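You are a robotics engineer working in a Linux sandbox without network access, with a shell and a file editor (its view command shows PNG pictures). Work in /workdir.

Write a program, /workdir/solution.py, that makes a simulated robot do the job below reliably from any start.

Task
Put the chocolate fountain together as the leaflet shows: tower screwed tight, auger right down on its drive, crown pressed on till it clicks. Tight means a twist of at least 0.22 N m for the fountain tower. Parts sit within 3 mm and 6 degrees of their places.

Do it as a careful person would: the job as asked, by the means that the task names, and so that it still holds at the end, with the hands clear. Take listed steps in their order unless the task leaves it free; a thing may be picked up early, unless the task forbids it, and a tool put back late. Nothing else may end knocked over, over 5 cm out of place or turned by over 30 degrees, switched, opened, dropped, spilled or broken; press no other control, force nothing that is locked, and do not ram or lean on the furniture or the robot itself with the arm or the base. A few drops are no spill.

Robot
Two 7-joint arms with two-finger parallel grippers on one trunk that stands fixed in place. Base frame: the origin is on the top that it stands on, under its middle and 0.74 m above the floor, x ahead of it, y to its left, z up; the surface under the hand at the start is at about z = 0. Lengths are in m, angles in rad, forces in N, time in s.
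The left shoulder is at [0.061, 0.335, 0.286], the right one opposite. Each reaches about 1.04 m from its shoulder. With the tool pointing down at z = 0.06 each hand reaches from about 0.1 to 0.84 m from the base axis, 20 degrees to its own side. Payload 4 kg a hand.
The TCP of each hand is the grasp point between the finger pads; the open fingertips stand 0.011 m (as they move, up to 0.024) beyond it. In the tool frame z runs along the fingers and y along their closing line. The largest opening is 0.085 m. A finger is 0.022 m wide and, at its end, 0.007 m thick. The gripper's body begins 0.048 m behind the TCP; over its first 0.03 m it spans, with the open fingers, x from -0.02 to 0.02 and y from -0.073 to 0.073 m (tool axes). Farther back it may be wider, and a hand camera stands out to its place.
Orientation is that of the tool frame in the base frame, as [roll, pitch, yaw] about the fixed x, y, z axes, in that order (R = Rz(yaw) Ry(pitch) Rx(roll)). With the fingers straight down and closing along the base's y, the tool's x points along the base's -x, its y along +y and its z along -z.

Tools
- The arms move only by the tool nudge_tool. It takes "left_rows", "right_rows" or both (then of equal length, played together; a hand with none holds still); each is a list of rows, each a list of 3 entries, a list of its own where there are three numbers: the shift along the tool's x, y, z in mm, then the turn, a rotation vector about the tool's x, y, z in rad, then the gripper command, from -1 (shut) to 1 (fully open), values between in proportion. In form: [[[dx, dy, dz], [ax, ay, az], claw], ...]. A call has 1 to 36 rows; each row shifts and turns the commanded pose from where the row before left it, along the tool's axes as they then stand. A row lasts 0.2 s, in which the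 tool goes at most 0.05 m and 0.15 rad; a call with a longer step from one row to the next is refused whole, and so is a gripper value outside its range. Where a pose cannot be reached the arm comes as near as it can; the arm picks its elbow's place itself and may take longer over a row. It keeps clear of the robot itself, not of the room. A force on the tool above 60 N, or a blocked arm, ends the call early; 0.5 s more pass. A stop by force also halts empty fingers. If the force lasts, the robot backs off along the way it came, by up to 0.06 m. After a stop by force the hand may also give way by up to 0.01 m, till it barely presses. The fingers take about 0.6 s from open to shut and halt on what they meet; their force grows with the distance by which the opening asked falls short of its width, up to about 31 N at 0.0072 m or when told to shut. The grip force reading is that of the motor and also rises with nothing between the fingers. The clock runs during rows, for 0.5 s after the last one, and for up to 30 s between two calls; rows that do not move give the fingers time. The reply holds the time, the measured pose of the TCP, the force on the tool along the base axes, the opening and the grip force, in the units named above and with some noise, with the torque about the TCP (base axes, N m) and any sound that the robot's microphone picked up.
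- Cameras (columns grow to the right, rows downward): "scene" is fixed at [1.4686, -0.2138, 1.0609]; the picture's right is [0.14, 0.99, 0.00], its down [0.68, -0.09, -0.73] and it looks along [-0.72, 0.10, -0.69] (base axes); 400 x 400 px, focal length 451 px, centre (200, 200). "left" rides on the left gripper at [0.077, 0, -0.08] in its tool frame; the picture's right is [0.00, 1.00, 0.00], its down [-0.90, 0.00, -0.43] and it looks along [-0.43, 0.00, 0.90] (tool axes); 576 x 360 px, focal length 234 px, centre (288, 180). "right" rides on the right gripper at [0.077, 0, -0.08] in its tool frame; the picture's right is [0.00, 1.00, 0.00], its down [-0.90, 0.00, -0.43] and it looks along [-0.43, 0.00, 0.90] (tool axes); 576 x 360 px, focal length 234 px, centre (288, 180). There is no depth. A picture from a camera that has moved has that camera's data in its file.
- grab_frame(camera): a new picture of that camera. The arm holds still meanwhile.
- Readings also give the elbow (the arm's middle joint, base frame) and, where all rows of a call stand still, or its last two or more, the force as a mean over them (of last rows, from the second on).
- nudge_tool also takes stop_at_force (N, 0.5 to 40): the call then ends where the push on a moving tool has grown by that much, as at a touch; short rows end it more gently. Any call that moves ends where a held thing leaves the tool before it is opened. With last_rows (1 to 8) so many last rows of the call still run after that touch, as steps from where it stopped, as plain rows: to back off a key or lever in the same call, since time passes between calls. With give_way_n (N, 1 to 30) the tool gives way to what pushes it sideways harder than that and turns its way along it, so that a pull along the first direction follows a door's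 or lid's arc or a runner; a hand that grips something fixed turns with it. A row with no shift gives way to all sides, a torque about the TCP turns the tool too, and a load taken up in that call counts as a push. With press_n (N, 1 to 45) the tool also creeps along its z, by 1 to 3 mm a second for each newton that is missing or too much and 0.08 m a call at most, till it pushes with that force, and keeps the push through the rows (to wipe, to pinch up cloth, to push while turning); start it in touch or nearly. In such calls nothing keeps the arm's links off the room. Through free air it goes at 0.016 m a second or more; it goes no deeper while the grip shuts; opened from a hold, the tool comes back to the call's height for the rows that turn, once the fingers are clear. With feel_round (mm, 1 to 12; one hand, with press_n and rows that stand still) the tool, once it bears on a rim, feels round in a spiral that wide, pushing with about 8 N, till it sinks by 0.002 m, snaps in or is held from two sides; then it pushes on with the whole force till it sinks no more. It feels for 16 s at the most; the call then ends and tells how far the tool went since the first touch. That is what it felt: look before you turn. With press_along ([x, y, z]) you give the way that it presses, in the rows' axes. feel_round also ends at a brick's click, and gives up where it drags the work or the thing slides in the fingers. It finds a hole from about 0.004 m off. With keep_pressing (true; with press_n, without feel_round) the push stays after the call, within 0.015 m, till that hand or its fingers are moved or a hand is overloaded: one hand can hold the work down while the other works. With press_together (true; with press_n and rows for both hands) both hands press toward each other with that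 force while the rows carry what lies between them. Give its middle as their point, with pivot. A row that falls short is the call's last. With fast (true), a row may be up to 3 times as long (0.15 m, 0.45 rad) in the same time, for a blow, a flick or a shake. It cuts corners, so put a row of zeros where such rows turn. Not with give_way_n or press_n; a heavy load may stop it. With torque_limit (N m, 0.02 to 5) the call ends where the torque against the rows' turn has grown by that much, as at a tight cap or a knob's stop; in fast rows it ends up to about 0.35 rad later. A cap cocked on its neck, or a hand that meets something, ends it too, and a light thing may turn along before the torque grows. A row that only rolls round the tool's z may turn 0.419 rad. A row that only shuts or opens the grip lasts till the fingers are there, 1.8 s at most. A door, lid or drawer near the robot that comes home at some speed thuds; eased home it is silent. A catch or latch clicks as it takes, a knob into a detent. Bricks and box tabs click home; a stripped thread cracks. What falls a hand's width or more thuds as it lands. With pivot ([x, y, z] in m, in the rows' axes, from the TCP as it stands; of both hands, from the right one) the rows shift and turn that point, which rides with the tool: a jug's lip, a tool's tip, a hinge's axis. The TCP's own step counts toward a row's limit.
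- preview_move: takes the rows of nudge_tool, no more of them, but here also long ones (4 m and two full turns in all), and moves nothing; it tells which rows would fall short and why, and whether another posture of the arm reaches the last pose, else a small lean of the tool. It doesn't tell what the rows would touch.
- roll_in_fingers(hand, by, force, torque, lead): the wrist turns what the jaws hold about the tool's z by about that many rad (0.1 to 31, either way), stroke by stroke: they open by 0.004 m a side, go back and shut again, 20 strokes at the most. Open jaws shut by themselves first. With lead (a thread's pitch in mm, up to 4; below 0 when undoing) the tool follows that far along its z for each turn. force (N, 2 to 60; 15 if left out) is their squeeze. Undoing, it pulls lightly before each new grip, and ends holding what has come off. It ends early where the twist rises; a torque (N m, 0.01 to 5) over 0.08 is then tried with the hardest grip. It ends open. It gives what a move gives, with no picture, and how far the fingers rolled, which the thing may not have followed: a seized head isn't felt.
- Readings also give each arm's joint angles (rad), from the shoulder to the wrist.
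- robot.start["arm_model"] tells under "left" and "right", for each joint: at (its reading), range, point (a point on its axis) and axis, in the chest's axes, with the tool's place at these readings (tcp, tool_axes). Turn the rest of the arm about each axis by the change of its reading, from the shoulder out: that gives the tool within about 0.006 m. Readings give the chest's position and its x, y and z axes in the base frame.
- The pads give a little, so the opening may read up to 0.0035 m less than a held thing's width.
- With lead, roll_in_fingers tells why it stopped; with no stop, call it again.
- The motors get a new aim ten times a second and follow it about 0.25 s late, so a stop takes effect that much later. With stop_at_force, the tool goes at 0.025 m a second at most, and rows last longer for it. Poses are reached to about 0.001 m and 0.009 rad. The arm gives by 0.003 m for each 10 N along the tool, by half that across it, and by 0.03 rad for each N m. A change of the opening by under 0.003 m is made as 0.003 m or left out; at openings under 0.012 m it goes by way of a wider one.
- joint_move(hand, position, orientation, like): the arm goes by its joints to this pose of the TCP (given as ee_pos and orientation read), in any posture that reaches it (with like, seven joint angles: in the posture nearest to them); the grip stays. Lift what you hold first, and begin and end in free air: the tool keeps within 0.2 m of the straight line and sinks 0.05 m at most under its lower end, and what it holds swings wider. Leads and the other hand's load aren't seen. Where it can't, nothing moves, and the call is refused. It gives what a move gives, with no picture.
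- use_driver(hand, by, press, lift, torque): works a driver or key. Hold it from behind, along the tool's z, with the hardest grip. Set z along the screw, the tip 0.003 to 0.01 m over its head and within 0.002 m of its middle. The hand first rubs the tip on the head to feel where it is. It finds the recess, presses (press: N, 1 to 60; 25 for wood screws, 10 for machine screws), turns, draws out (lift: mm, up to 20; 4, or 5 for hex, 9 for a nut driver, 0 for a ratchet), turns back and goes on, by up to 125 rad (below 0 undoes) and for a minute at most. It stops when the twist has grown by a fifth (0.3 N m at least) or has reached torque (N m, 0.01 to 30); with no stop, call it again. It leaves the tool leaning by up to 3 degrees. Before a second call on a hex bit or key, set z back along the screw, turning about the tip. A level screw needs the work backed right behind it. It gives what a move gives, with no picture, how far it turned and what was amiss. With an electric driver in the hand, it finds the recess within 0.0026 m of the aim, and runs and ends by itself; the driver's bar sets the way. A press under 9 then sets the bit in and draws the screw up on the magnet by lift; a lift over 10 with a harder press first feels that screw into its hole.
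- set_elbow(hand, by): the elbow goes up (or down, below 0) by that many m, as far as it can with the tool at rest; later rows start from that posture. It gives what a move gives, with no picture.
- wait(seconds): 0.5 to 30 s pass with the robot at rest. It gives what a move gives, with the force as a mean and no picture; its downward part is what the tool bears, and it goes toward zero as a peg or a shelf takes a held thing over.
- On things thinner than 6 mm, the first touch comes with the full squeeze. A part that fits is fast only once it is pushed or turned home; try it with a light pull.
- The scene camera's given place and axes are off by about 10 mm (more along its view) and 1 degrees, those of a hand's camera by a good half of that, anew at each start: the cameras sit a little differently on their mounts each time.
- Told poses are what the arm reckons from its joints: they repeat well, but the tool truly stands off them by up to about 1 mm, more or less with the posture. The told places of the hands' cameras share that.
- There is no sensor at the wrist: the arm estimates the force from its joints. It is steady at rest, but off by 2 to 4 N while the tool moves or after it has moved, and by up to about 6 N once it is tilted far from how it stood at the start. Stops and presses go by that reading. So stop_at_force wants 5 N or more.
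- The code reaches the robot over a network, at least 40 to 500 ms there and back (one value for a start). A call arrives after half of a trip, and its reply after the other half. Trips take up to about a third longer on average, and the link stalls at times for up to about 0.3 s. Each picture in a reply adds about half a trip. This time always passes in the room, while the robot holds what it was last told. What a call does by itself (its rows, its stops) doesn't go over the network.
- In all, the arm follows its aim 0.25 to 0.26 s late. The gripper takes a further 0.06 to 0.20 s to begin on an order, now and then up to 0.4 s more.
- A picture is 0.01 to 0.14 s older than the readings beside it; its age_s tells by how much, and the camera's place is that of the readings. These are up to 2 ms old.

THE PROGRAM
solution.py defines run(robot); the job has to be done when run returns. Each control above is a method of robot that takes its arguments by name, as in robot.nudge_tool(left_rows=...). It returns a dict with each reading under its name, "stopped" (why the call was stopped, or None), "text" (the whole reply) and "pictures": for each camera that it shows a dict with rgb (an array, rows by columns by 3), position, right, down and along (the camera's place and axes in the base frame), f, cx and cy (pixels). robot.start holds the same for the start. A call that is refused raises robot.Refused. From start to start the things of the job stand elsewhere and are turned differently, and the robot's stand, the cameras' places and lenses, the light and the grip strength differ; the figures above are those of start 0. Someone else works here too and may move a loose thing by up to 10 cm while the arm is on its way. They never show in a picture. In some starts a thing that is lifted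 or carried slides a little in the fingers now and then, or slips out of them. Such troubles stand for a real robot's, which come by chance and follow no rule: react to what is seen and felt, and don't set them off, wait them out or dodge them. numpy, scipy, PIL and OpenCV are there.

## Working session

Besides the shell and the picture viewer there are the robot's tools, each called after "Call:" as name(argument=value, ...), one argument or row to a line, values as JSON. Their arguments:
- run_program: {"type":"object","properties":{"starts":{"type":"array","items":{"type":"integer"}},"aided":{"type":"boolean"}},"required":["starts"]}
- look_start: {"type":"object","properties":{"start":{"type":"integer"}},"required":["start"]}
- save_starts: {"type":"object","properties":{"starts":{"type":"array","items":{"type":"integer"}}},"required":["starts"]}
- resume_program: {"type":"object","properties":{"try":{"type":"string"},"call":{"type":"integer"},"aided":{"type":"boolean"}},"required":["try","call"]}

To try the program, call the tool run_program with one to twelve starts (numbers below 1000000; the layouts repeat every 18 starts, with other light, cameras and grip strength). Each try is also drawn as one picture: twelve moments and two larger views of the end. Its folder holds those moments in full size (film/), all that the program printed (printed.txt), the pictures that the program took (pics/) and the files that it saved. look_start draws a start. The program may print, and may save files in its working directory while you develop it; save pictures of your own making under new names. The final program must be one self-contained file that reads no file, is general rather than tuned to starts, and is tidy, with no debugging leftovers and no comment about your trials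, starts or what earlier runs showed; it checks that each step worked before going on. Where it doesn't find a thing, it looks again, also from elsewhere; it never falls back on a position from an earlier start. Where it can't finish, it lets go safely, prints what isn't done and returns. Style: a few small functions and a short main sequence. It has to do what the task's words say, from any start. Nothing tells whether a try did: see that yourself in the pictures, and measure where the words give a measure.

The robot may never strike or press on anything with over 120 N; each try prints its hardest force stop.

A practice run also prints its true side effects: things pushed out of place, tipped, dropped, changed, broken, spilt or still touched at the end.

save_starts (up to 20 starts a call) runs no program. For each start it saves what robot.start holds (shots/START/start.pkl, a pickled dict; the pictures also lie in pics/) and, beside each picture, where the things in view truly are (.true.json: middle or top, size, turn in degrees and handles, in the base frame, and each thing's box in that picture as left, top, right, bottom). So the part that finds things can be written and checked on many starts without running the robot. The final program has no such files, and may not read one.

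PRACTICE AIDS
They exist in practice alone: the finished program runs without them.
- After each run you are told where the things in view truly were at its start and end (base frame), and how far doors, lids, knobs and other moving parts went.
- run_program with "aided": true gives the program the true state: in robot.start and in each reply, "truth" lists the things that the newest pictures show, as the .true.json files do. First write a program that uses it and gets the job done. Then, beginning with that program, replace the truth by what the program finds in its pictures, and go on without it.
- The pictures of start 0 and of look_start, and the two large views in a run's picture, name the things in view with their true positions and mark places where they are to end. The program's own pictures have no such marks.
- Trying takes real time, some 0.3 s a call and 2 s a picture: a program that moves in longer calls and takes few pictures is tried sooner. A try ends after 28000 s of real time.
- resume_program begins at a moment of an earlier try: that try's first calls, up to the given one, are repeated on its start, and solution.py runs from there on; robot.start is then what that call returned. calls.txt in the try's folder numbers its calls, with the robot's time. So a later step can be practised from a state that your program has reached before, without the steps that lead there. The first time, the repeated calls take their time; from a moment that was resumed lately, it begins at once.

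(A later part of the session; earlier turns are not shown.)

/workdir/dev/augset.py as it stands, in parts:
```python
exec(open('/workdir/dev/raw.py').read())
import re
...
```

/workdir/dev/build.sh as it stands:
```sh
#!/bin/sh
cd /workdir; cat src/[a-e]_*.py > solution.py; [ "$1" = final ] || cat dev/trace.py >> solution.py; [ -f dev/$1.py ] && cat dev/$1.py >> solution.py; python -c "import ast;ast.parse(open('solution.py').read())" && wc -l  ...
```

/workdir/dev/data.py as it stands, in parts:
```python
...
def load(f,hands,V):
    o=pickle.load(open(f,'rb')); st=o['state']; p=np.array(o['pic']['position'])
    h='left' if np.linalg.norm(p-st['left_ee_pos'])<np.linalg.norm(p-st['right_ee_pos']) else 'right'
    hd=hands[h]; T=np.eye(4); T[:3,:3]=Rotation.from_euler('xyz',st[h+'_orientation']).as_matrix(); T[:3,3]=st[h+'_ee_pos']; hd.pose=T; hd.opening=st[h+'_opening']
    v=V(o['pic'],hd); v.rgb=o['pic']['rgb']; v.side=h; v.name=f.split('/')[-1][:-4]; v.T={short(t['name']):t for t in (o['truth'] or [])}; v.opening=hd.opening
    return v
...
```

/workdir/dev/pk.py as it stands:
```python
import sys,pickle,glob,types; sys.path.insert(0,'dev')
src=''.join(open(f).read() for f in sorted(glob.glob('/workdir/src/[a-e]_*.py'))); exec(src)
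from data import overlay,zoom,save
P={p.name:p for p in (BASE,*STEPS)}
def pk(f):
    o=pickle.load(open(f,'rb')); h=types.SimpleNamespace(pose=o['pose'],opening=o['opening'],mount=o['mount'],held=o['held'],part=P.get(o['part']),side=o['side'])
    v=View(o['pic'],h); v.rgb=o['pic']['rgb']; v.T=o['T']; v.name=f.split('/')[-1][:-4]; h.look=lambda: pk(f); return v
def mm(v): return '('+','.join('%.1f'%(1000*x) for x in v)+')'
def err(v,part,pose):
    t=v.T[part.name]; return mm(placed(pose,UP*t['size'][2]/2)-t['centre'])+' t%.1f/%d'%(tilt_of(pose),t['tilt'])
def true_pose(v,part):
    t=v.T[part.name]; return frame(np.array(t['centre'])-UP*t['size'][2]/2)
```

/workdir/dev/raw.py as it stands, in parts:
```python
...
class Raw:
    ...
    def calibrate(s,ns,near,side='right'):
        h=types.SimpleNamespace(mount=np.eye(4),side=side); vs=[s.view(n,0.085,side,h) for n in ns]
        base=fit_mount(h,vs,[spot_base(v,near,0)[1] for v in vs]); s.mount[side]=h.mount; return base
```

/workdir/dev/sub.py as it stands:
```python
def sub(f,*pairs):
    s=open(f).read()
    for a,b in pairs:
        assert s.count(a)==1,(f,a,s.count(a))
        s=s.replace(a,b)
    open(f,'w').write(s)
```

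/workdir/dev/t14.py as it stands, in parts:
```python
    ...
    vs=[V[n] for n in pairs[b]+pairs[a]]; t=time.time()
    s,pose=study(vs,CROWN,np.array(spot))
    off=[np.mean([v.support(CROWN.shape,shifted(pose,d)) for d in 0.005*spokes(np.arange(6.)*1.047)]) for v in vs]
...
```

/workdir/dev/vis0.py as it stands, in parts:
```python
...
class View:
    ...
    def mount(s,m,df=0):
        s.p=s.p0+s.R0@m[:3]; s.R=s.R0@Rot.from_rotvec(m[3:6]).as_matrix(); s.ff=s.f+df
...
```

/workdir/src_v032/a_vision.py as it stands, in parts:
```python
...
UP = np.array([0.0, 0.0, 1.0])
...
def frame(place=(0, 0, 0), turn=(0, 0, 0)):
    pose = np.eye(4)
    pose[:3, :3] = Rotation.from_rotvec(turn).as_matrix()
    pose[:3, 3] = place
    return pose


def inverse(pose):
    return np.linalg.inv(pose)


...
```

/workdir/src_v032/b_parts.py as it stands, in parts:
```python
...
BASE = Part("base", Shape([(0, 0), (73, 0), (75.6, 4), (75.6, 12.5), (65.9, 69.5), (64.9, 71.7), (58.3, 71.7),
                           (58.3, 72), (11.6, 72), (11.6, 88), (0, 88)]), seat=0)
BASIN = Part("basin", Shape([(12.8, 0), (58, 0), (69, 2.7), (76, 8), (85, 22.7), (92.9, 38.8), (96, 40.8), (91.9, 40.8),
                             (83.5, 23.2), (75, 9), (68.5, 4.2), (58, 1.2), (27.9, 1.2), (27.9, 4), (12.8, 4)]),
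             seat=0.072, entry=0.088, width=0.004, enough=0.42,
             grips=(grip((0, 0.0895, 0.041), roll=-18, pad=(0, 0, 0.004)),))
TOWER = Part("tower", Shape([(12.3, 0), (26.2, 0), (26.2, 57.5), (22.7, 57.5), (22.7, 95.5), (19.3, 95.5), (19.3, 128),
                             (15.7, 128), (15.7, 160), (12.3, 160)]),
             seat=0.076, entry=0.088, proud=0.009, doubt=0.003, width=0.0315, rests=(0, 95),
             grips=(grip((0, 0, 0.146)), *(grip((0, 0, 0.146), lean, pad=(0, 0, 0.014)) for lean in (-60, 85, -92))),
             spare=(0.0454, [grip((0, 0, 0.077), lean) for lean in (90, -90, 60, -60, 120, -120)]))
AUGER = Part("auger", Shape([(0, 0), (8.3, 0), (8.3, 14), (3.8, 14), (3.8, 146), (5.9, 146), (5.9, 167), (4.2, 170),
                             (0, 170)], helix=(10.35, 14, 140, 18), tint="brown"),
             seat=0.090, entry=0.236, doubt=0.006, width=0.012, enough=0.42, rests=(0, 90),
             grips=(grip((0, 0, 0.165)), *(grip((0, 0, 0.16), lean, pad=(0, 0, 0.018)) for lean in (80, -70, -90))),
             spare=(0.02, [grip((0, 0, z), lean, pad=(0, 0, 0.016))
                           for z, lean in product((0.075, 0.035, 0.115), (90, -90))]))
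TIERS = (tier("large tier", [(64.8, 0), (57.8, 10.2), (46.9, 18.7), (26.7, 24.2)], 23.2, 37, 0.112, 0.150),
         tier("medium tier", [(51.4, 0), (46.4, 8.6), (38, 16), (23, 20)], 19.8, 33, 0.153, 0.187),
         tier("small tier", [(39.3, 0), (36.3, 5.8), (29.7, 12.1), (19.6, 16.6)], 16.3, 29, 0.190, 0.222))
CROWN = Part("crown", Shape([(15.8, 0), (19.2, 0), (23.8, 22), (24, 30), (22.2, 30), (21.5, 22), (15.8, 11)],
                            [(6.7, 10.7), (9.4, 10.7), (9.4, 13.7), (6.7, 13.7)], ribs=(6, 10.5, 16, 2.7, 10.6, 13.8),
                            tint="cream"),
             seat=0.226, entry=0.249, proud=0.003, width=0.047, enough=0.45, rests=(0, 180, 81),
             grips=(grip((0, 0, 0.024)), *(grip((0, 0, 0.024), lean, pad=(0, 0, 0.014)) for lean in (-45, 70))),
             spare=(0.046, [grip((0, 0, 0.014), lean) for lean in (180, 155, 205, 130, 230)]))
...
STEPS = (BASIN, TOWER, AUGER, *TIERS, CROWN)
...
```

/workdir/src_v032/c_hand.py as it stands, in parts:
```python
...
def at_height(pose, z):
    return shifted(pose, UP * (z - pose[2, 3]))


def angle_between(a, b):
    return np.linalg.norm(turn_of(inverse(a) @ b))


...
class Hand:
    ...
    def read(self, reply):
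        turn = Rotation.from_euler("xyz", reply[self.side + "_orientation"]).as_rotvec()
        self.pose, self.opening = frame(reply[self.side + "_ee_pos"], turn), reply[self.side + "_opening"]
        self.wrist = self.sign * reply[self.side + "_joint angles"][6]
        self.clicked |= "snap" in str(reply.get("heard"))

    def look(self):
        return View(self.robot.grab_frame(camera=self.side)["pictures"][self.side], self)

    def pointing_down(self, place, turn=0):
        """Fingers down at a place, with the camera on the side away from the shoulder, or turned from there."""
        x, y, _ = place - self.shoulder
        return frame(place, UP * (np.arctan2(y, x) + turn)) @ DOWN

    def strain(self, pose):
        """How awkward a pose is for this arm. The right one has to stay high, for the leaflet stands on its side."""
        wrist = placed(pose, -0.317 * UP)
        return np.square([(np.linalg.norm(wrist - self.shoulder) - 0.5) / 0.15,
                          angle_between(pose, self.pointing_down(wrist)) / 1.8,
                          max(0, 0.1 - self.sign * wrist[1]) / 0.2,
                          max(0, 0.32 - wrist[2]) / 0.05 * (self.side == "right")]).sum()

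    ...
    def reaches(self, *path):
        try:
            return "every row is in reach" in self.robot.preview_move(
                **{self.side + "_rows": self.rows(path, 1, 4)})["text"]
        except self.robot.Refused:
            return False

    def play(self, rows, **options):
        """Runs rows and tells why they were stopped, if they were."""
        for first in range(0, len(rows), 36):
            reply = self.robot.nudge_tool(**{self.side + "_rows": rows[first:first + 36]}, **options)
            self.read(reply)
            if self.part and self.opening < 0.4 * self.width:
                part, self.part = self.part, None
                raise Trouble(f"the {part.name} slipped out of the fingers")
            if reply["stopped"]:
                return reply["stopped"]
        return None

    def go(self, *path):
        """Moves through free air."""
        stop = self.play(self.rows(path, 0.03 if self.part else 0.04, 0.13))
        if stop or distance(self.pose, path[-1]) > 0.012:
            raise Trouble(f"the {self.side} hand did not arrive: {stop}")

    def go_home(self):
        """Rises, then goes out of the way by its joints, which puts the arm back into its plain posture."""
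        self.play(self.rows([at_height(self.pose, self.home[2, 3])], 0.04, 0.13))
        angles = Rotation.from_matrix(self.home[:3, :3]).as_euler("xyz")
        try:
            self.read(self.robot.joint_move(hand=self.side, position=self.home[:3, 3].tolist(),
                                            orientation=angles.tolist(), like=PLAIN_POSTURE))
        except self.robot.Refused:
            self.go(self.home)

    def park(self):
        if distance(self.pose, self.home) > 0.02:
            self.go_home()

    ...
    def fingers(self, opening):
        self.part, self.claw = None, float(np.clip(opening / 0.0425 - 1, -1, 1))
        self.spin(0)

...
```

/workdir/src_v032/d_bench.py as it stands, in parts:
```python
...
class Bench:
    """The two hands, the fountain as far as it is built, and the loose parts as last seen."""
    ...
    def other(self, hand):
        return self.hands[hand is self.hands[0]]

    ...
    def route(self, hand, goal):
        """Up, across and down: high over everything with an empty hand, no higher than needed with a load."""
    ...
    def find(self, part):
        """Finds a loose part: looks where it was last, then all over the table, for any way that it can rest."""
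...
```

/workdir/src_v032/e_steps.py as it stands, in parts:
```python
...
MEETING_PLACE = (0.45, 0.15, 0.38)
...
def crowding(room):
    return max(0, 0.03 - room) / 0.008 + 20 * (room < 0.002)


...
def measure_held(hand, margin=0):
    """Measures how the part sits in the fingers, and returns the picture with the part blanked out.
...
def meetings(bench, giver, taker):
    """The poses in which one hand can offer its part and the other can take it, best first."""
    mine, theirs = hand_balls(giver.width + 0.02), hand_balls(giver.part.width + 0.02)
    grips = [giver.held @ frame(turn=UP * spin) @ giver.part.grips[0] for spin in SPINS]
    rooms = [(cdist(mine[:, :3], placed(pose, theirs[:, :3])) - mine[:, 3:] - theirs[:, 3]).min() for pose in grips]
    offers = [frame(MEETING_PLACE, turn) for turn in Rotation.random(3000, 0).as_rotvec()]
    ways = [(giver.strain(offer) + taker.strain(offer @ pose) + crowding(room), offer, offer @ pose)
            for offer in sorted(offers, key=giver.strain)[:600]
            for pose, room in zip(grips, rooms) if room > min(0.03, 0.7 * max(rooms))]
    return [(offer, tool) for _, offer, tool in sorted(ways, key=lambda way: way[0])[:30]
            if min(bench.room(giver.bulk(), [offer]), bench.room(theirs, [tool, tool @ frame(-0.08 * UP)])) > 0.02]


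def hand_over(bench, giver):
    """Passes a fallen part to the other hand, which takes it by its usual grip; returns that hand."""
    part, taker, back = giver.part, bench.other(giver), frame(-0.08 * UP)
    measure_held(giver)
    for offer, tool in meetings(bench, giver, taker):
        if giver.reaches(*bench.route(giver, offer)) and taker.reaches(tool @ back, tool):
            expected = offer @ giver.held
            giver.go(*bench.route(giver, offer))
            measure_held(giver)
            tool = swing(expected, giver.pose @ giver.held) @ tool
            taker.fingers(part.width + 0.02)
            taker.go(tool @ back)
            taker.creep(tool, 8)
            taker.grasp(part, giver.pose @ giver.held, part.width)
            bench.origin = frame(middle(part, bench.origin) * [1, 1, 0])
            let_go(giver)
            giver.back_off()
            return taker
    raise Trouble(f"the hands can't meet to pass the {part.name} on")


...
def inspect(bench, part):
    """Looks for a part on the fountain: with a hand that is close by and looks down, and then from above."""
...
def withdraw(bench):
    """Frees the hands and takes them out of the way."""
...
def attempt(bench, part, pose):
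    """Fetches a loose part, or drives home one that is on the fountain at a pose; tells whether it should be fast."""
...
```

```bash
cd /workdir; ls dev; ls runs/032_start3031/pics/*.png | sed 's/.*pics.//' | tr '\n' ' '; sed -n '170,300p' runs/032_start3031/calls.txt | sed 's/ s / /; s/nudge_tool/n/; s/preview_move/P/; s/grab_frame/LOOK/; s/joint_move/J/' | tr '\n' ';'
```

```text
augset.py
build.sh
calls.sh
crop.py
data.py
dims.json
dims.py
dims2.py
drop.py
drop2.py
drop3.py
drops.py
e1.py
e10.py
e2.py
e3.py
e4.py
e5.py
e6.py
e7.py
e8.py
e9.py
ev.sh
insp.py
lib0.py
mkresume.py
mont.py
mounts.pkl
pk.py
raw.py
resume.py
shp.py
sub.py
t1.py
t10.py
t11.py
t12.py
t13.py
t14.py
t15.py
t15s.py
t16.py
t17.py
t2.py
t3.py
t4.py
t5.py
t6.py
t7.py
t8.py
t8b.py
t8r.py
t9.py
trace.py
vis0.py
x1.py
000_left.png 000_right.png 000_scene.png 012_left.png 014_left.png 018_left.png 021_left.png 025_left.png 029_left.png 033_left.png 041_right.png 043_right.png 047_right.png 050_right.png 054_right.png 057_right.png 060_right.png 064_right.png 072_left.png 074_left.png 089_right.png 091_right.png 099_right.png 106_right.png 108_right.png 115_right.png 121_right.png 128_right.png 130_right.png 137_right.png 142_right.png 188_right.png 194_right.png 208_left.png 210_left.png 217_right.png 219_right.png 228_left.png 233_left.png 270_right.png 272_right.png 277_right.png 279_right.png 288_left.png 290_left.png 294_left.png 332_right.png 334_right.png 339_right.png 341_right.png 350_left.png 352_left.png 356_left.png 393_right.png 395_right.png 400_right.png 402_right.png 406_right.png 408_right.png 413_right.png 415_right.png 423_left.png 428_left.png 465_right.png 467_right.png 472_right.png 474_right.png 482_left.png 486_left.png 524_right.png 526_right.png 531_right.png 533_right.png 541_left.png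 543_left.png 547_left.png 585_right.png 587_right.png 592_right.png 594_right.png 598_right.png 600_right.png 604_right.png 606_right.png 615_left.png 617_left.png 621_left.png 170 321.6 n;171 322.7 n;172 323.5 n;173 327.0 J;174 327.1 P;175 331.3 n;176 332.1 n;177 332.2 LOOK;178 333.7 n;179 333.8 LOOK;180 364.2 n;181 366.9 J;182 367.0 P;183 371.2 n;184 372.6 n;185 372.7 LOOK;186 374.3 n;187 374.4 LOOK;188 378.6 n;189 381.4 J;190 381.5 P;191 382.9 n;192 388.4 n;193 396.3 n;194 403.3 n;195 403.4 LOOK;196 407.6 n;197 409.2 n;198 410.2 n;199 410.3 LOOK;200 414.5 P;201 414.6 P;202 414.8 P;203 414.9 P;204 415.0 P;205 415.1 P;206 415.2 P;207 415.4 P;208 415.5 P;209 415.6 P;210 415.7 P;211 415.8 P;212 415.9 P;213 416.0 P;214 416.1 P;215 416.3 P;216 416.4 P;217 416.5 P;218 416.6 P;219 416.7 P;220 416.9 P;221 417.0 P;222 417.1 P;223 417.2 P;224 417.3 P;225 417.4 P;226 418.2 n;227 420.4 n;228 421.6 n;229 422.8 n;230 425.0 n;231 429.6 J;232 429.7 P;233 433.9 n;234 434.7 n;235 434.8 LOOK;236 436.2 n;237 436.3 LOOK;238 466.5 P;239 468.1 n;240 468.9 n;241 469.0 LOOK;242 470.4 n;243 470.5 LOOK;244 474.9 n;245 477.6 J;246 477.7 P;247 478.5 n;248 484.6 n;249 492.6 n;250 499.5 n;251 499.6 LOOK;252 502.6 n;253 502.8 LOOK;254 507.3 n;255 508.5 n;256 509.5 n;257 509.6 LOOK;258 513.4 P;259 513.5 P;260 513.6 P;261 513.7 P;262 513.8 P;263 514.0 P;264 514.1 P;265 514.2 P;266 514.3 P;267 514.4 P;268 514.5 P;269 514.7 P;270 514.8 P;271 514.9 P;272 515.0 P;273 515.1 P;274 515.3 P;275 515.4 P;276 515.5 P;277 515.6 P;278 515.7 P;279 515.8 P;280 516.0 P;281 516.1 P;282 516.2 P;283 516.3 P;284 516.4 P;285 517.2 n;286 519.4 n;287 520.6 n;288 521.6 n;289 524.0 n;290 528.6 J;291 528.7 P;292 532.9 n;293 533.7 n;294 533.8 LOOK;295 535.2 n;296 535.3 LOOK;297 564.0 P;298 565.7 n;299 566.5 n;300 566.6 LOOK;
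```

View /workdir/runs/032_start3031/film.png

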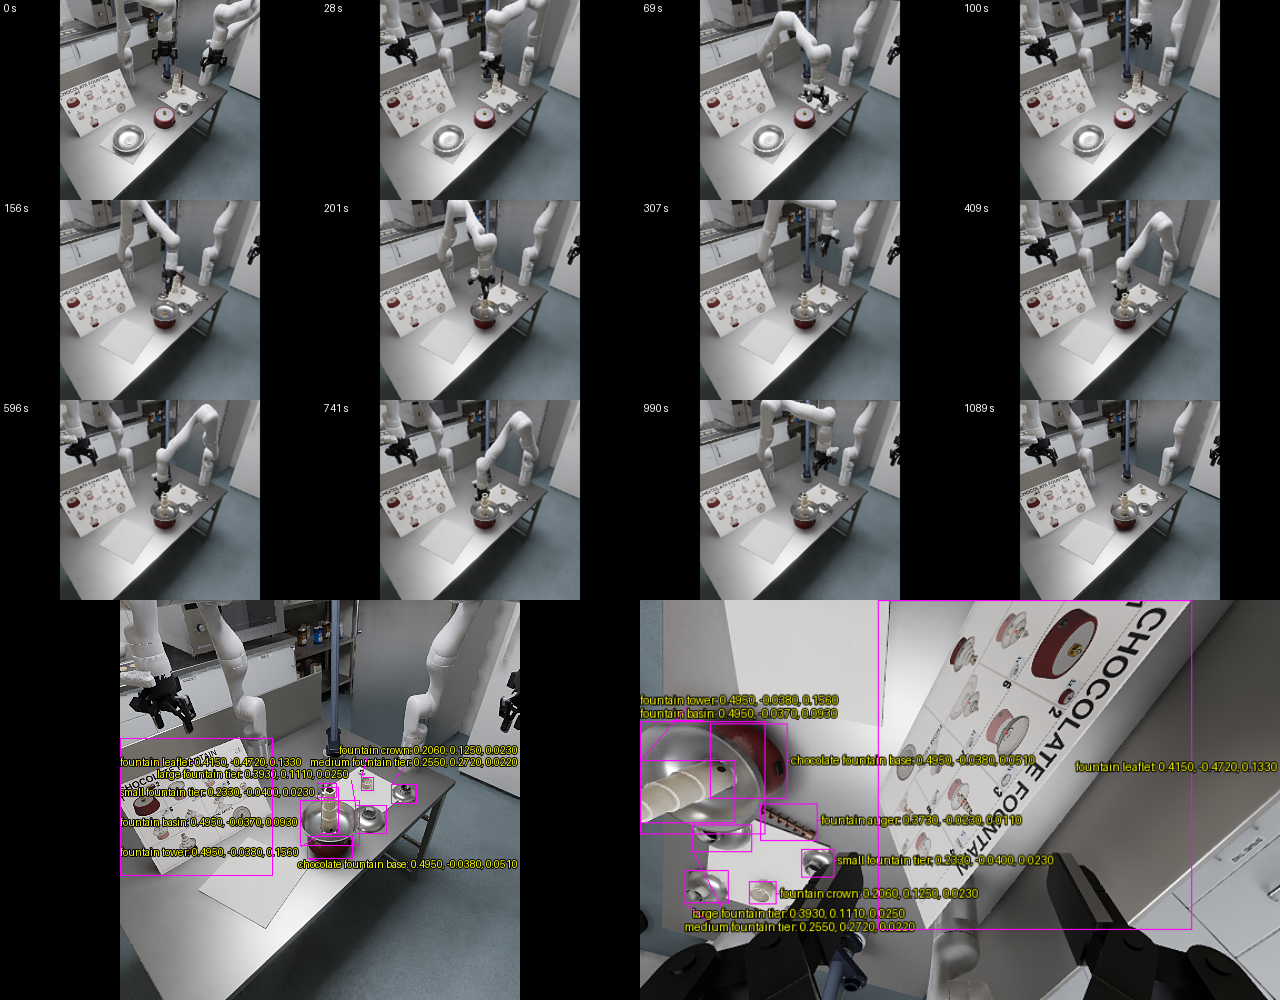

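```bash
cd /workdir; cat dev/mkresume.py dev/resume.py; sed -n '60,100p' dev/trace.py | cut -c1-220; cat dev/drop3.py
```

```text
# mkresume.py RUN PKL_LEFT PKL_RIGHT nbuilt hintx hinty : writes dev/resume.py, which starts from a saved state
import sys,pickle,glob,numpy as np
run,n=sys.argv[1],int(sys.argv[2]); M={}
for f in sorted(glob.glob('runs/%s/p*.pkl'%run)):
    o=pickle.load(open(f,'rb')); M[o['side']]=o['mount'].round(6).tolist(); base=o['T']['base']['centre']
hint='bench.hints[STEPS[%d]] = np.array([%s, %s])'%(n,*sys.argv[3:5]) if len(sys.argv)>3 else 'pass'
open('dev/resume.py','w').write('''
def _run(robot):
    bench = Bench(robot)
    for hand in bench.hands:
        hand.mount = np.array(%r[hand.side]); hand.fingers(0.04)
    bench.axis, bench.built = frame([%r, %r, 0]), [BASE, *STEPS[:%d]]
    %s
    withdraw(bench)
    try:
        for part in STEPS[%d:]: install(bench, part)
    except Trouble as e: print('STOP', e)
    withdraw(bench)
'''%(M,base[0],base[1],n,hint,n))

def _run(robot):
    bench = Bench(robot)
    for hand in bench.hands:
        hand.mount = np.array({'left': [[0.999983, -0.004512, -0.003666, -0.003874], [0.004502, 0.999986, -0.00271, -0.000114], [0.003678, 0.002694, 0.99999, -0.004581], [0.0, 0.0, 0.0, 1.0]], 'right': [[0.999888, 0.01483, 0.001992, -5.5e-05], [-0.014823, 0.999883, -0.003807, 0.001681], [-0.002048, 0.003777, 0.999991, 0.006544], [0.0, 0.0, 0.0, 1.0]]}[hand.side]); hand.fingers(0.04)
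    bench.axis, bench.built = frame([0.487, -0.066, 0]), [BASE, *STEPS[:5]]
    bench.hints[STEPS[5]] = np.array([0.25, 0.0])
    withdraw(bench)
    try:
        for part in STEPS[5:]: install(bench, part)
    except Trouble as e: print('STOP', e)
    withdraw(bench)
_wrap(None, 'study', lambda r, v, p, s: '%s %s%s %s' % (p.name, _ps(r), _err(p, r), ['%.2f' % clarity([x], p, r) for x in v]))
_wrap(None, 'spot_base', lambda r, *a: '%.2f %s' % (r[0], _ps(r[1])))
_wrap(None, 'fit_mount', lambda r, h, views, s: '%s %s %s%s %s' % (h.side, _mm(h.mount[:3, 3]), _mm(turn_of(h.mount)), _err(BASE, r), ['%.2f' % v.support(BASE.shape, r) for v in views]))
_wrap(None, 'choose_grip', lambda r, b, p, pose: '%s %s %s lean %.0f x-head %.0f' % (p.name, r[2:], r[0].side, lean_of(r[1]), np.degrees(np.arctan2(r[1][1, 0], r[1][0, 0]))))
_wrap(None, 'close_look', lambda r, h, p, pose: _ps(r) + _err(p, r) + _S['sup'])
_wrap(None, 'measure_held', lambda r, h, *a: _mm(h.held[:3, 3]) + ' ax' + _mm(h.held[:3, 2] / 10) + _err(h.part, h.pose @ h.held) + _S['sup'])
_wrap(None, 'lower', lambda r, b, h, p: '%s %s' % (r, _ps(h.pose @ h.held)))
_wrap(None, 'thread_in', lambda r, b, h, p: '%s %s' % (r, _ps(h.pose @ h.held)))
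_wrap(None, 'on_fountain', lambda r, b, h, p: p.name + ' ' + _ps(r) + _err(p, r) + _S['sup'])
_wrap(None, 'twist', lambda r, h, a: '%s %s tower %s base %s foot %s' % (r, a, _S['T'].get('tower', {}).get('yaw'), _S['T'].get('base', {}).get('yaw'), _S['T'].get('tower', {}).get('foot_top_z')))
_wrap(None, 'install', lambda r, b, p: p.name + ' DONE ' + str(_S['T'].get(p.name, {}).get('foot_top_z')))
for _n in ('take', 'put', 'put_back', 'hand_over'): _wrap(None, _n, lambda *a: None)
_run = run
def run(robot):
    try: _run(_Proxy(robot))
    except Exception: _l(_tb.format_exc()); print(_tb.format_exc()[-400:])
# dev: topples the auger (and in some starts the tower) on purpose, forces the spare grips and turn_in; ends after the auger
STEPS = STEPS[:3]; _carry = carry; _TODO = {}; _F = {'sits': 1}
def carry(bench, hand, part):
    if not _TODO.pop(part.name, None): return _carry(bench, hand, part)
    rng = np.random.default_rng(int(1e6 * abs(hand.mount[0, 3]))); opts = []
    for k in range(300):
        foot, hd = np.array([rng.uniform(0.12, 0.34), rng.uniform(-0.16, 0.12), 0.022 if part is TOWER else 0.014]), rng.uniform(0, 6.28)
        lying = frame(foot, UP * hd) @ frame(turn=(0, np.pi / 2, 0))
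        if bench.room(np.pad(part.shape.body, ((0, 0), (0, 1))), [lying]) < 0.015 or placed(lying, UP * 0.17)[1] < -0.2: continue
        for spin in SPINS[::3]:
            tool = frame(foot, UP * hd) @ frame(turn=(0, 0.5, 0)) @ frame(turn=UP * spin) @ inverse(hand.held)
            if bench.room(hand_balls(0.085), [tool]) > 0.02 and lean_of(tool) < 60: opts.append((hand.strain(tool), hand, [tool]))
        if len(opts) > 6: break
    _, (tool,) = bench.first_in_reach(opts, 'drop'); hand.go(*bench.route(hand, tool))
    hand.part = None; hand.claw = 1.0; hand.spin(0); hand.spin(0); _S['held'] = None; _F[part.name] = 1
    _l('DROPPED', part.name); hand.back_off(0.05); raise Trouble('dropped on purpose')
_best = best_grip
def best_grip(bench, part, pose, width, grips):
    if grips is part.grips and _F.get(part.name) and tilt_of(pose) > 60: raise Trouble('forced spare')
    return _best(bench, part, pose, width, grips)
_sits = sits
def sits(part, pose):
    return False if part is AUGER and _F.pop('sits', 0) else _sits(part, pose)
_cal = calibrate
def calibrate(bench, hand):
    _cal(bench, hand)
    if hand.side == 'right': _TODO['tower' if int(round(_S['T']['base']['yaw'])) % 3 == 0 else 'auger'] = 1
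```

Call:
save_starts(
  starts=[3031],
)

```text
shots/3031: start.pkl, pics/000_scene.true.json, pics/000_right.true.json, pics/000_left.true.json
```

```bash
cd /workdir; cat > /tmp/b.py <<'E'
exec(open('/workdir/dev/raw.py').read())
r=Raw('032_start3031')
for side,ns in (('left',[18,21,25,29,33]),('right',[47,50,54,57,60,64])):
    base=r.calibrate(ns,[0.496,-0.038],side); print(base[:3,3], r.mount[side][:3,3])
M={k:v.round(6).tolist() for k,v in r.mount.items()}
open('dev/resume.py','w').write('''
def _run(robot):
    bench = Bench(robot)
    for hand in bench.hands:
        hand.mount = np.array(%r[hand.side]); hand.fingers(0.04)
    bench.axis, bench.built = frame([0.495, -0.038, 0]), [BASE, *STEPS[:2]]
    bench.hints[AUGER] = np.array([0.35, 0.0])
    withdraw(bench)
    try:
        bench.find(AUGER); attempt(bench, AUGER, None); print(inspect(bench, AUGER))
    except Trouble as e: print('STOP', e)
    withdraw(bench)
_meet = meetings
def meetings(bench, giver, taker):
    r = _meet(bench, giver, taker)
    _pk.dump({'held': giver.held, 'pose': giver.pose, 'side': giver.side, 'width': giver.width, 'opening': giver.opening, 'ways': r, 'loose': {p.name: q for p, q in bench.loose.items()}}, open('meet.pk', 'wb'))
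    return r
'''%M)
E
python /tmp/b.py && sh dev/build.sh resume
```

```text
[ 0.49596601 -0.03738502  0.        ] [ 0.00319261  0.00015865 -0.01394338]
[ 0.49519452 -0.03806252  0.        ] [ 0.00229282 -0.00145195 -0.00235811]
1320 solution.py
```

Call:
resume_program(
  try="032_start3031",
  call=173,
  aided=true,
)

```text
start 3031: the program ran to its end; ended at 450 s after 74 calls; force stops 0; side effects: none; picture: runs/034_start3031/film.png
truly, at the start (base frame, m): chocolate fountain base middle [0.496, -0.038, 0.051], turned 156.0 degrees; fountain basin middle [0.657, -0.257, 0.029], turned 146.0 degrees; fountain auger middle [0.117, 0.117, 0.093], turned 135.0 degrees; large fountain tier middle [0.393, 0.111, 0.025], turned 134.0 degrees; medium fountain tier middle [0.255, 0.272, 0.022], turned -152.0 degrees; small fountain tier middle [0.233, -0.04, 0.023], turned -164.0 degrees; fountain tower middle [0.18, 0.06, 0.088], turned 135.0 degrees; fountain crown middle [0.206, 0.125, 0.023], turned 135.0 degrees; fountain parts board middle [0.251, 0.103, 0.011], turned 135.0 degrees
truly, at the end (base frame, m): chocolate fountain base middle [0.495, -0.038, 0.051], turned 157.0 degrees; fountain basin middle [0.495, -0.037, 0.093], turned 177.0 degrees; fountain auger middle [0.368, -0.021, 0.011], turned -56.0 degrees; large fountain tier middle [0.393, 0.111, 0.025], turned 134.0 degrees; medium fountain tier middle [0.255, 0.272, 0.022], turned -152.0 degrees; small fountain tier middle [0.233, -0.04, 0.023], turned -164.0 degrees; fountain tower middle [0.495, -0.038, 0.156], turned 103.0 degrees; fountain crown middle [0.206, 0.125, 0.023], turned 135.0 degrees; fountain leaflet middle [0.415, -0.472, 0.133], turned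 131.0 degrees
the hands can't meet to pass the auger on
None
```

```bash
cd /workdir; grep -v "  #[0-9]* [lr] " runs/034_start3031/log.txt | cut -c1-200 | awk 'NR<32'; python - <<'E'
exec(open('/workdir/dev/pk.py').read())
o=pickle.load(open('runs/034_start3031/meet.pk','rb')); np.set_printoptions(precision=2,suppress=True,linewidth=150)
print(o['side'],o['held'],o['pose'])
for a,b in o['ways'][:26:2]: print('giver z',a[:3,2],'x',a[:3,0],'ang %.1f'%angle_between(o['pose'],a),'| taker',b[:3,3],'z',b[:3,2],'x',b[:3,0])
E
```

```text
 335 look p006 [0.4s]
 337 look p008 [0.3s]
 337 scan large tier 0.46 (391.4,113.0,4.7) t5.2 ERR(0.0,2.1,-1.9) tt6 [0.9s]
 337 scan medium tier 0.46 (255.0,273.7,3.8) t5.9 ERR(0.3,3.3,-1.8) tt6 [1.0s]
 337 scan small tier 0.50 (233.3,-38.5,8.0) t0.0 ERR(0.3,1.5,-0.5) tt0 [1.0s]
 337 scan crown 0.44 (206.6,125.9,8.0) t0.0 ERR(0.6,0.9,-0.0) tt0 [3.3s]
 337 scan auger 0.44 (298.5,-70.5,10.3) t90.0 ERR(0.3,1.5,-0.7) tt90 [21.7s]
 371   #10 joint_move left [-0.372, 0.216, -0.052, 1.251, 0.014, 1.676, 0.005] 
 377 look p014 [0.3s]
 379 look p016 [0.3s]
 379 study auger (298.4,-70.6,10.4) t90.0 ERR(0.4,1.1,-0.6) tt90 ['0.26', '0.35', '0.44', '0.39'] [2.0s]
 386   #18 joint_move right [-0.349, 0.213, -0.017, 1.253, 0.003, 1.676, 0.016] 
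 386 choose_grip auger (0.02, True) left lean 0 x-head -147 [1.1s]
 408 look p024 [0.3s]
 408 close_look (296.3,-72.5,18.3) t90.0 ERR(-1.8,-0.6,7.3) tt90 0.53 0.50 0.46 [1.2s]
 410 look p026 [0.3s]
 410 close_look (298.2,-71.3,10.3) t90.0 ERR(0.0,0.8,-0.6) tt90 0.52 0.55 0.45 [1.2s]
 412 look p028 [0.3s]
 412 close_look (298.4,-71.2,10.4) t90.0 ERR(0.1,1.1,-0.6) tt90 0.57 0.55 0.45 [1.2s]
 419 look p032 [0.3s]
 419 measure_held (34.8,-0.3,20.8) ax(-100.0,0.2,1.0) ERR(-0.1,0.4,-0.1) tt90 0.45 0.56 0.57 [2.3s]
 419   #33 preview l left hand would fall short: row 2, 3 (row 2: joint 6, 7 at its end (1 is at the shoulder); short by 0.016 m and 0.157 rad; another posture of the arm 
 419   #34 preview l left hand would fall short: row 2, 3 (row 2: joint 6, 7 at its end (1 is at the shoulder); short by 0.016 m and 0.157 rad; another posture of the arm 
 419   #35 preview l left hand would fall short: row 2, 3 (row 2: joint 6, 7 at its end (1 is at the shoulder); short by 0.016 m and 0.157 rad; another posture of the arm 
 419   #36 preview l left hand would fall short: row 2, 3 (row 2: joint 6, 7 at its end (1 is at the shoulder); short by 0.016 m and 0.157 rad; another posture of the arm 
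 419   #37 preview l left hand would fall short: row 2, 3 (row 2: joint 6, 7 at its end (1 is at the shoulder); short by 0.016 m and 0.157 rad; another posture of the arm 
 419   #38 preview l left hand would fall short: row 2, 3 (row 2: joint 6, 7 at its end (1 is at the shoulder); short by 0.051 m and 0.628 rad; another posture of the arm 
 419   #39 preview l left hand would fall short: row 2, 3 (row 2: joint 6, 7 at its end (1 is at the shoulder); short by 0.051 m and 0.628 rad; another posture of the arm 
 419   #40 preview l left hand would fall short: row 2, 3 (row 2: joint 6, 7 at its end (1 is at the shoulder); short by 0.051 m and 0.628 rad; another posture of the arm 
 419   #41 preview l left hand would fall short: row 2, 3 (row 2: joint 6, 7 at its end (1 is at the shoulder); short by 0.016 m and 0.157 rad; another posture of the arm 
 419   #42 preview l left hand would fall short: row 2, 3 (row 2: joint 6, 7 at its end (1 is at the shoulder); short by 0.051 m and 0.628 rad; another posture of the arm 
left [[ 0.01 -0.01 -1.    0.03]
 [ 0.79  0.61  0.   -0.  ]
 [ 0.61 -0.79  0.01  0.02]
 [ 0.    0.    0.    1.  ]] [[-0.83 -0.56  0.    0.33]
 [-0.56  0.83 -0.   -0.05]
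 [-0.   -0.01 -1.    0.06]
 [ 0.    0.    0.    1.  ]]
giver z [ 0.08 -0.71 -0.7 ] x [ 0.21  0.7  -0.68] ang 2.4 | taker [0.42 0.03 0.46] z [ 0.21  0.7  -0.68] x [0.87 0.18 0.46]
giver z [ 0.08 -0.71 -0.7 ] x [ 0.21  0.7  -0.68] ang 2.4 | taker [0.42 0.03 0.46] z [ 0.21  0.7  -0.68] x [0.96 0.   0.29]
giver z [ 0.08 -0.71 -0.7 ] x [ 0.21  0.7  -0.68] ang 2.4 | taker [0.42 0.03 0.46] z [ 0.21  0.7  -0.68] x [ 0.98 -0.18  0.11]
giver z [-0.26 -0.81 -0.52] x [ 0.6   0.28 -0.75] ang 3.0 | taker [0.36 0.09 0.47] z [ 0.6   0.29 -0.74] x [-0.06  0.94  0.33]
giver z [ 0.08 -0.71 -0.7 ] x [ 0.21  0.7  -0.68] ang 2.4 | taker [0.42 0.03 0.46] z [ 0.21  0.7  -0.68] x [0.3  0.61 0.73]
giver z [-0.26 -0.81 -0.52] x [ 0.6   0.28 -0.75] ang 3.0 | taker [0.36 0.09 0.47] z [ 0.6   0.29 -0.74] x [0.52 0.56 0.64]
giver z [ 0.08 -0.71 -0.7 ] x [ 0.21  0.7  -0.68] ang 2.4 | taker [0.42 0.03 0.46] z [ 0.21  0.7  -0.68] x [ 0.93 -0.35 -0.08]
giver z [-0.18 -0.72 -0.67] x [ 0.1   0.67 -0.74] ang 2.4 | taker [0.43 0.04 0.47] z [ 0.1   0.67 -0.73] x [0.97 0.09 0.22]
giver z [-0.02 -0.63 -0.78] x [ 0.45  0.69 -0.57] ang 2.7 | taker [0.39 0.04 0.44] z [ 0.45  0.7  -0.56] x [0.55 0.28 0.79]
giver z [-0.26 -0.74 -0.62] x [ 0.16  0.6  -0.78] ang 2.5 | taker [0.42 0.05 0.48] z [ 0.16  0.61 -0.77] x [0.91 0.21 0.35]
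giver z [-0.02 -0.63 -0.78] x [ 0.45  0.69 -0.57] ang 2.7 | taker [0.39 0.04 0.44] z [ 0.45  0.7  -0.56] x [0.35 0.44 0.83]
giver z [-0.26 -0.74 -0.62] x [ 0.16  0.6  -0.78] ang 2.5 | taker [0.42 0.05 0.48] z [ 0.16  0.61 -0.77] x [0.6  0.56 0.57]
giver z [-0.37 -0.64 -0.67] x [ 0.26  0.62 -0.74] ang 2.7 | taker [0.4  0.05 0.47] z [ 0.27  0.62 -0.74] x [0.48 0.57 0.66]
```

```bash
cd /workdir; grep "  #[0-9]* l " runs/034_start3031/log.txt | sed -n '8,14p' | cut -c1-150; python - <<'E'
exec(open('dev/sub.py').read())
sub('src/e_steps.py', ('''    ways = [(giver.strain(offer) + taker.strain(offer @ pose) + crowding(room), offer, offer @ pose)
            for offer in sorted(offers, key=giver.strain)[:600]
            for pose, room in zip(grips, rooms) if room > min(0.03, 0.7 * max(rooms))]
    return [(offer, tool) for _, offer, tool in sorted(ways, key=lambda way: way[0])[:30]
''','''    ways = [min([(giver.strain(offer) + taker.strain(offer @ pose) + crowding(room), offer, offer @ pose)
                 for pose, room in zip(grips, rooms) if room > min(0.03, 0.7 * max(rooms))], key=lambda way: way[0])
            for offer in sorted(offers, key=giver.strain)[:900]]
    return [(offer, tool) for _, offer, tool in sorted(ways, key=lambda way: way[0])[:80]
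'''),('''    measure_held(giver)
    for offer, tool in meetings''','''    measure_held(giver)
    giver.go(*bench.route(giver, giver.pointing_down(np.array(MEETING_PLACE))))     # unwinds the wrist
    for offer, tool in meetings'''))
open('dev/meet.py','w').write('''
def _run(robot):
    bench = Bench(robot)
    bench.axis = frame([0.495, -0.038, 0])
    withdraw(bench)
    for giver in bench.hands:
        taker = bench.other(giver); back = frame(-0.08 * UP)
        bench.built = [BASE, BASIN, TOWER]
        giver.go(*bench.route(giver, giver.pointing_down(np.array(MEETING_PLACE))))
        for part in (TOWER, AUGER, *TIERS, CROWN):
            bench.built = [BASE, *STEPS[:STEPS.index(part)]]; out = []
            for g in part.spare[1]:
                giver.part, giver.held, giver.width = part, inverse(g), part.spare[0]
                ways = meetings(bench, giver, taker); s = ''
                for offer, tool in ways[:40]:
                    s += 'g' if not giver.reaches(*bench.route(giver, offer)) else 't' if not taker.reaches(tool @ back, tool) else '+'
                    if s.count('+') == 2: break
                out.append('%d:%s' % (len(ways), s))
            print(giver.side, part.name, *out)
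        giver.part = None; giver.park()
''')
E
sh dev/build.sh meet
```

```text
 401   #22 l 36 (327.6,-51.4,240.2) op39.5 g0 q1=0.5 q7=1.3 el0.65 F[1.0, 0.4, 0.4] Tz0.14 {'stop_at_force': 15}   
 408   #23 l 32 (327.5,-52.0,80.6) op39.5 g0 q1=0.6 q7=1.1 el0.60 F[-0.1, 0.6, -0.2] Tz0.05 {'stop_at_force': 15}   
 410   #25 l 2 (325.7,-52.7,89.2) op39.5 g0 q1=0.6 q7=1.1 el0.60 F[0.4, 0.0, -0.1] Tz-0.12 {'stop_at_force': 15}   
 412   #27 l 2 (327.4,-52.4,81.8) op39.5 g0 q1=0.6 q7=1.1 el0.60 F[-0.1, -0.5, -0.9] Tz0.07 {'stop_at_force': 15}   
 417   #29 l 12 (327.4,-52.9,30.7) op39.9 g0 q1=0.6 q7=1.1 el0.57 F[-0.2, -0.3, 1.7] Tz0.06 {'stop_at_force': 8}  STOP stopped in row 12 (left hand): 
 418   #30 l 1 (327.5,-52.6,31.6) op20.9  q1=0.6 q7=1.1 el0.57     
 419   #31 l 2 (327.1,-52.5,60.5) op20.9  q1=0.6 q7=1.1 el0.59    rel[-50, -1, 21] t90 z27  
1324 solution.py
```

Call:
resume_program(
  try="032_start3031",
  call=173,
  aided=true,
)

```text
start 3031: the program ran to its end; ended at 333 s after 1 calls; force stops 0; side effects: none; picture: runs/035_start3031/film.png
truly, at the start (base frame, m): chocolate fountain base middle [0.496, -0.038, 0.051], turned 156.0 degrees; fountain basin middle [0.657, -0.257, 0.029], turned 146.0 degrees; fountain auger middle [0.117, 0.117, 0.093], turned 135.0 degrees; large fountain tier middle [0.393, 0.111, 0.025], turned 134.0 degrees; medium fountain tier middle [0.255, 0.272, 0.022], turned -152.0 degrees; small fountain tier middle [0.233, -0.04, 0.023], turned -164.0 degrees; fountain tower middle [0.18, 0.06, 0.088], turned 135.0 degrees; fountain crown middle [0.206, 0.125, 0.023], turned 135.0 degrees; fountain parts board middle [0.251, 0.103, 0.011], turned 135.0 degrees
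truly, at the end (base frame, m): chocolate fountain base middle [0.495, -0.038, 0.051], turned 157.0 degrees; fountain basin middle [0.495, -0.037, 0.093], turned 177.0 degrees; fountain auger middle [0.369, -0.025, 0.011], turned 124.0 degrees; large fountain tier middle [0.393, 0.111, 0.025], turned 134.0 degrees; medium fountain tier middle [0.255, 0.272, 0.022], turned -152.0 degrees; small fountain tier middle [0.233, -0.04, 0.023], turned -164.0 degrees; fountain tower middle [0.495, -0.038, 0.156], turned 103.0 degrees; fountain crown middle [0.206, 0.125, 0.023], turned 135.0 degrees
y(robot))
         ~~~~^^^^^^^^^^^^^^^
  File "solution.py", line 1313, in _run
    giver.go(*bench.route(giver, giver.pointing_down(np.array(MEETING_PLACE))))
    ~~~~~~~~^^^^^^^^^^^^^^^^^^^^^^^^^^^^^^^^^^^^^^^^^^^^^^^^^^^^^^^^^^^^^^^^^^^
  File "solution.py", line 594, in go
    raise Trouble(f"the {self.side} hand did not arrive: {stop}")
<run_path>.Trouble: the right hand did not arrive: None
```

```bash
cd /workdir; python - <<'E'
exec(open('dev/sub.py').read())
sub('src/e_steps.py', ('''    giver.go(*bench.route(giver, giver.pointing_down(np.array(MEETING_PLACE))))     # unwinds the wrist
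''','''    giver.go(*bench.route(giver, giver.pointing_down(at_height(giver.pose, 0.2)[:3, 3])))       # unwinds the wrist
'''))
sub('dev/meet.py', ('''    for giver in bench.hands:
''','''    for giver, spot in product(bench.hands, [(0.3, -0.05, 0.26), (0.25, 0.17, 0.26)]):
'''),('np.array(MEETING_PLACE)','np.array(spot)'),("print(giver.side,","print(giver.side, spot[1],"),('(TOWER, AUGER, *TIERS, CROWN)','(TOWER, AUGER, TIERS[0], TIERS[2], CROWN)'))
E
sh dev/build.sh meet
```

```text
1324 solution.py
```

Call:
resume_program(
  try="032_start3031",
  call=173,
  aided=true,
)

```text
start 3031: the program ran to its end; ended at 559 s after 629 calls; force stops 0; side effects: none; picture: runs/036_start3031/film.png
truly, at the start (base frame, m): chocolate fountain base middle [0.496, -0.038, 0.051], turned 156.0 degrees; fountain basin middle [0.657, -0.257, 0.029], turned 146.0 degrees; fountain auger middle [0.117, 0.117, 0.093], turned 135.0 degrees; large fountain tier middle [0.393, 0.111, 0.025], turned 134.0 degrees; medium fountain tier middle [0.255, 0.272, 0.022], turned -152.0 degrees; small fountain tier middle [0.233, -0.04, 0.023], turned -164.0 degrees; fountain tower middle [0.18, 0.06, 0.088], turned 135.0 degrees; fountain crown middle [0.206, 0.125, 0.023], turned 135.0 degrees; fountain parts board middle [0.251, 0.103, 0.011], turned 135.0 degrees
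truly, at the end (base frame, m): chocolate fountain base middle [0.495, -0.038, 0.051], turned 157.0 degrees; fountain basin middle [0.495, -0.037, 0.093], turned 177.0 degrees; fountain auger middle [0.369, -0.025, 0.011], turned 124.0 degrees; large fountain tier middle [0.393, 0.111, 0.025], turned 134.0 degrees; medium fountain tier middle [0.255, 0.272, 0.022], turned -152.0 degrees; small fountain tier middle [0.233, -0.04, 0.023], turned -164.0 degrees; fountain tower middle [0.495, -0.038, 0.156], turned 103.0 degrees; fountain crown middle [0.206, 0.125, 0.023], turned 135.0 degrees; fountain leaflet middle [0.415, -0.472, 0.133], turned 131.0 degrees
right -0.05 tower 80:++ 64:++ 75:++ 70:++ 80:++ 69:++
right -0.05 auger 79:++ 63:++ 76:++ 54:++ 80:++ 75:++
right -0.05 large tier 80:tt++
right -0.05 small tier 80:tttttttttt++
right -0.05 crown 77:++ 78:++ 79:++ 79:++ 75:++
right 0.17 tower 80:++ 64:t+ttt+ 75:++ 70:tttttt+ttt+ 80:++ 69:++
right 0.17 auger 79:++ 63:ttttt+tt+ 76:++ 54:ttttttt++ 80:++ 75:tttttttttt+tttt+
right 0.17 large tier 80:tt++
right 0.17 small tier 80:tttttttttt++
right 0.17 crown 77:++ 78:++ 79:+g+ 79:++ 75:++
left -0.05 tower 80:++ 68:tt+ttttttttt+ 80:++ 66:ttttttttttttttttttttttttt+tttttgtgtt+ 80:++ 68:ttttttt+ttt+
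left -0.05 auger 80:++ 67:tt+ttttttttt+ 77:++ 61:ttt+ttttt+ 76:++ 69:tttttt+tttttttttt+
left -0.05 large tier 45:++
left -0.05 small tier 49:++
left -0.05 crown 74:++ 70:++ 76:++ 71:++ 71:++
left 0.17 tower 80:++ 68:++ 80:++ 66:++ 80:++ 68:++
left 0.17 auger 80:++ 67:++ 77:++ 61:++ 76:++ 69:+t+
left 0.17 large tier 45:++
left 0.17 small tier 49:++
left 0.17 crown 74:++ 70:++ 76:++ 71:++ 71:++
```

```bash
cd /workdir; python - <<'E'
exec(open('dev/sub.py').read())
sub('src/e_steps.py', ('''    giver.go(*bench.route(giver, giver.pointing_down(at_height(giver.pose, 0.2)[:3, 3])))       # unwinds the wrist
''','''    unwinding = bench.route(giver, giver.pointing_down(at_height(giver.pose, 0.26)[:3, 3]))[:2]
    if giver.reaches(*unwinding):
        giver.go(*unwinding)
'''))
E
sh dev/build.sh resume
```

```text
1323 solution.py
```

Call:
resume_program(
  try="032_start3031",
  call=173,
  aided=true,
)

```text
start 3031: the program ran to its end; ended at 485 s after 78 calls; force stops 0; side effects: none; picture: runs/037_start3031/film.png
truly, at the start (base frame, m): chocolate fountain base middle [0.496, -0.038, 0.051], turned 156.0 degrees; fountain basin middle [0.657, -0.257, 0.029], turned 146.0 degrees; fountain auger middle [0.117, 0.117, 0.093], turned 135.0 degrees; large fountain tier middle [0.393, 0.111, 0.025], turned 134.0 degrees; medium fountain tier middle [0.255, 0.272, 0.022], turned -152.0 degrees; small fountain tier middle [0.233, -0.04, 0.023], turned -164.0 degrees; fountain tower middle [0.18, 0.06, 0.088], turned 135.0 degrees; fountain crown middle [0.206, 0.125, 0.023], turned 135.0 degrees; fountain parts board middle [0.251, 0.103, 0.011], turned 135.0 degrees
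truly, at the end (base frame, m): chocolate fountain base middle [0.495, -0.038, 0.051], turned 157.0 degrees; fountain basin middle [0.495, -0.037, 0.093], turned 177.0 degrees; fountain auger middle [0.46, -0.014, 0.107], turned 108.0 degrees; large fountain tier middle [0.393, 0.111, 0.025], turned 134.0 degrees; medium fountain tier middle [0.255, 0.272, 0.022], turned -152.0 degrees; small fountain tier middle [0.233, -0.04, 0.023], turned -163.0 degrees; fountain tower middle [0.495, -0.038, 0.156], turned 103.0 degrees; fountain crown middle [0.206, 0.125, 0.023], turned 135.0 degrees; fountain leaflet middle [0.415, -0.472, 0.133], turned 131.0 degrees
the fingers missed the auger
None
```

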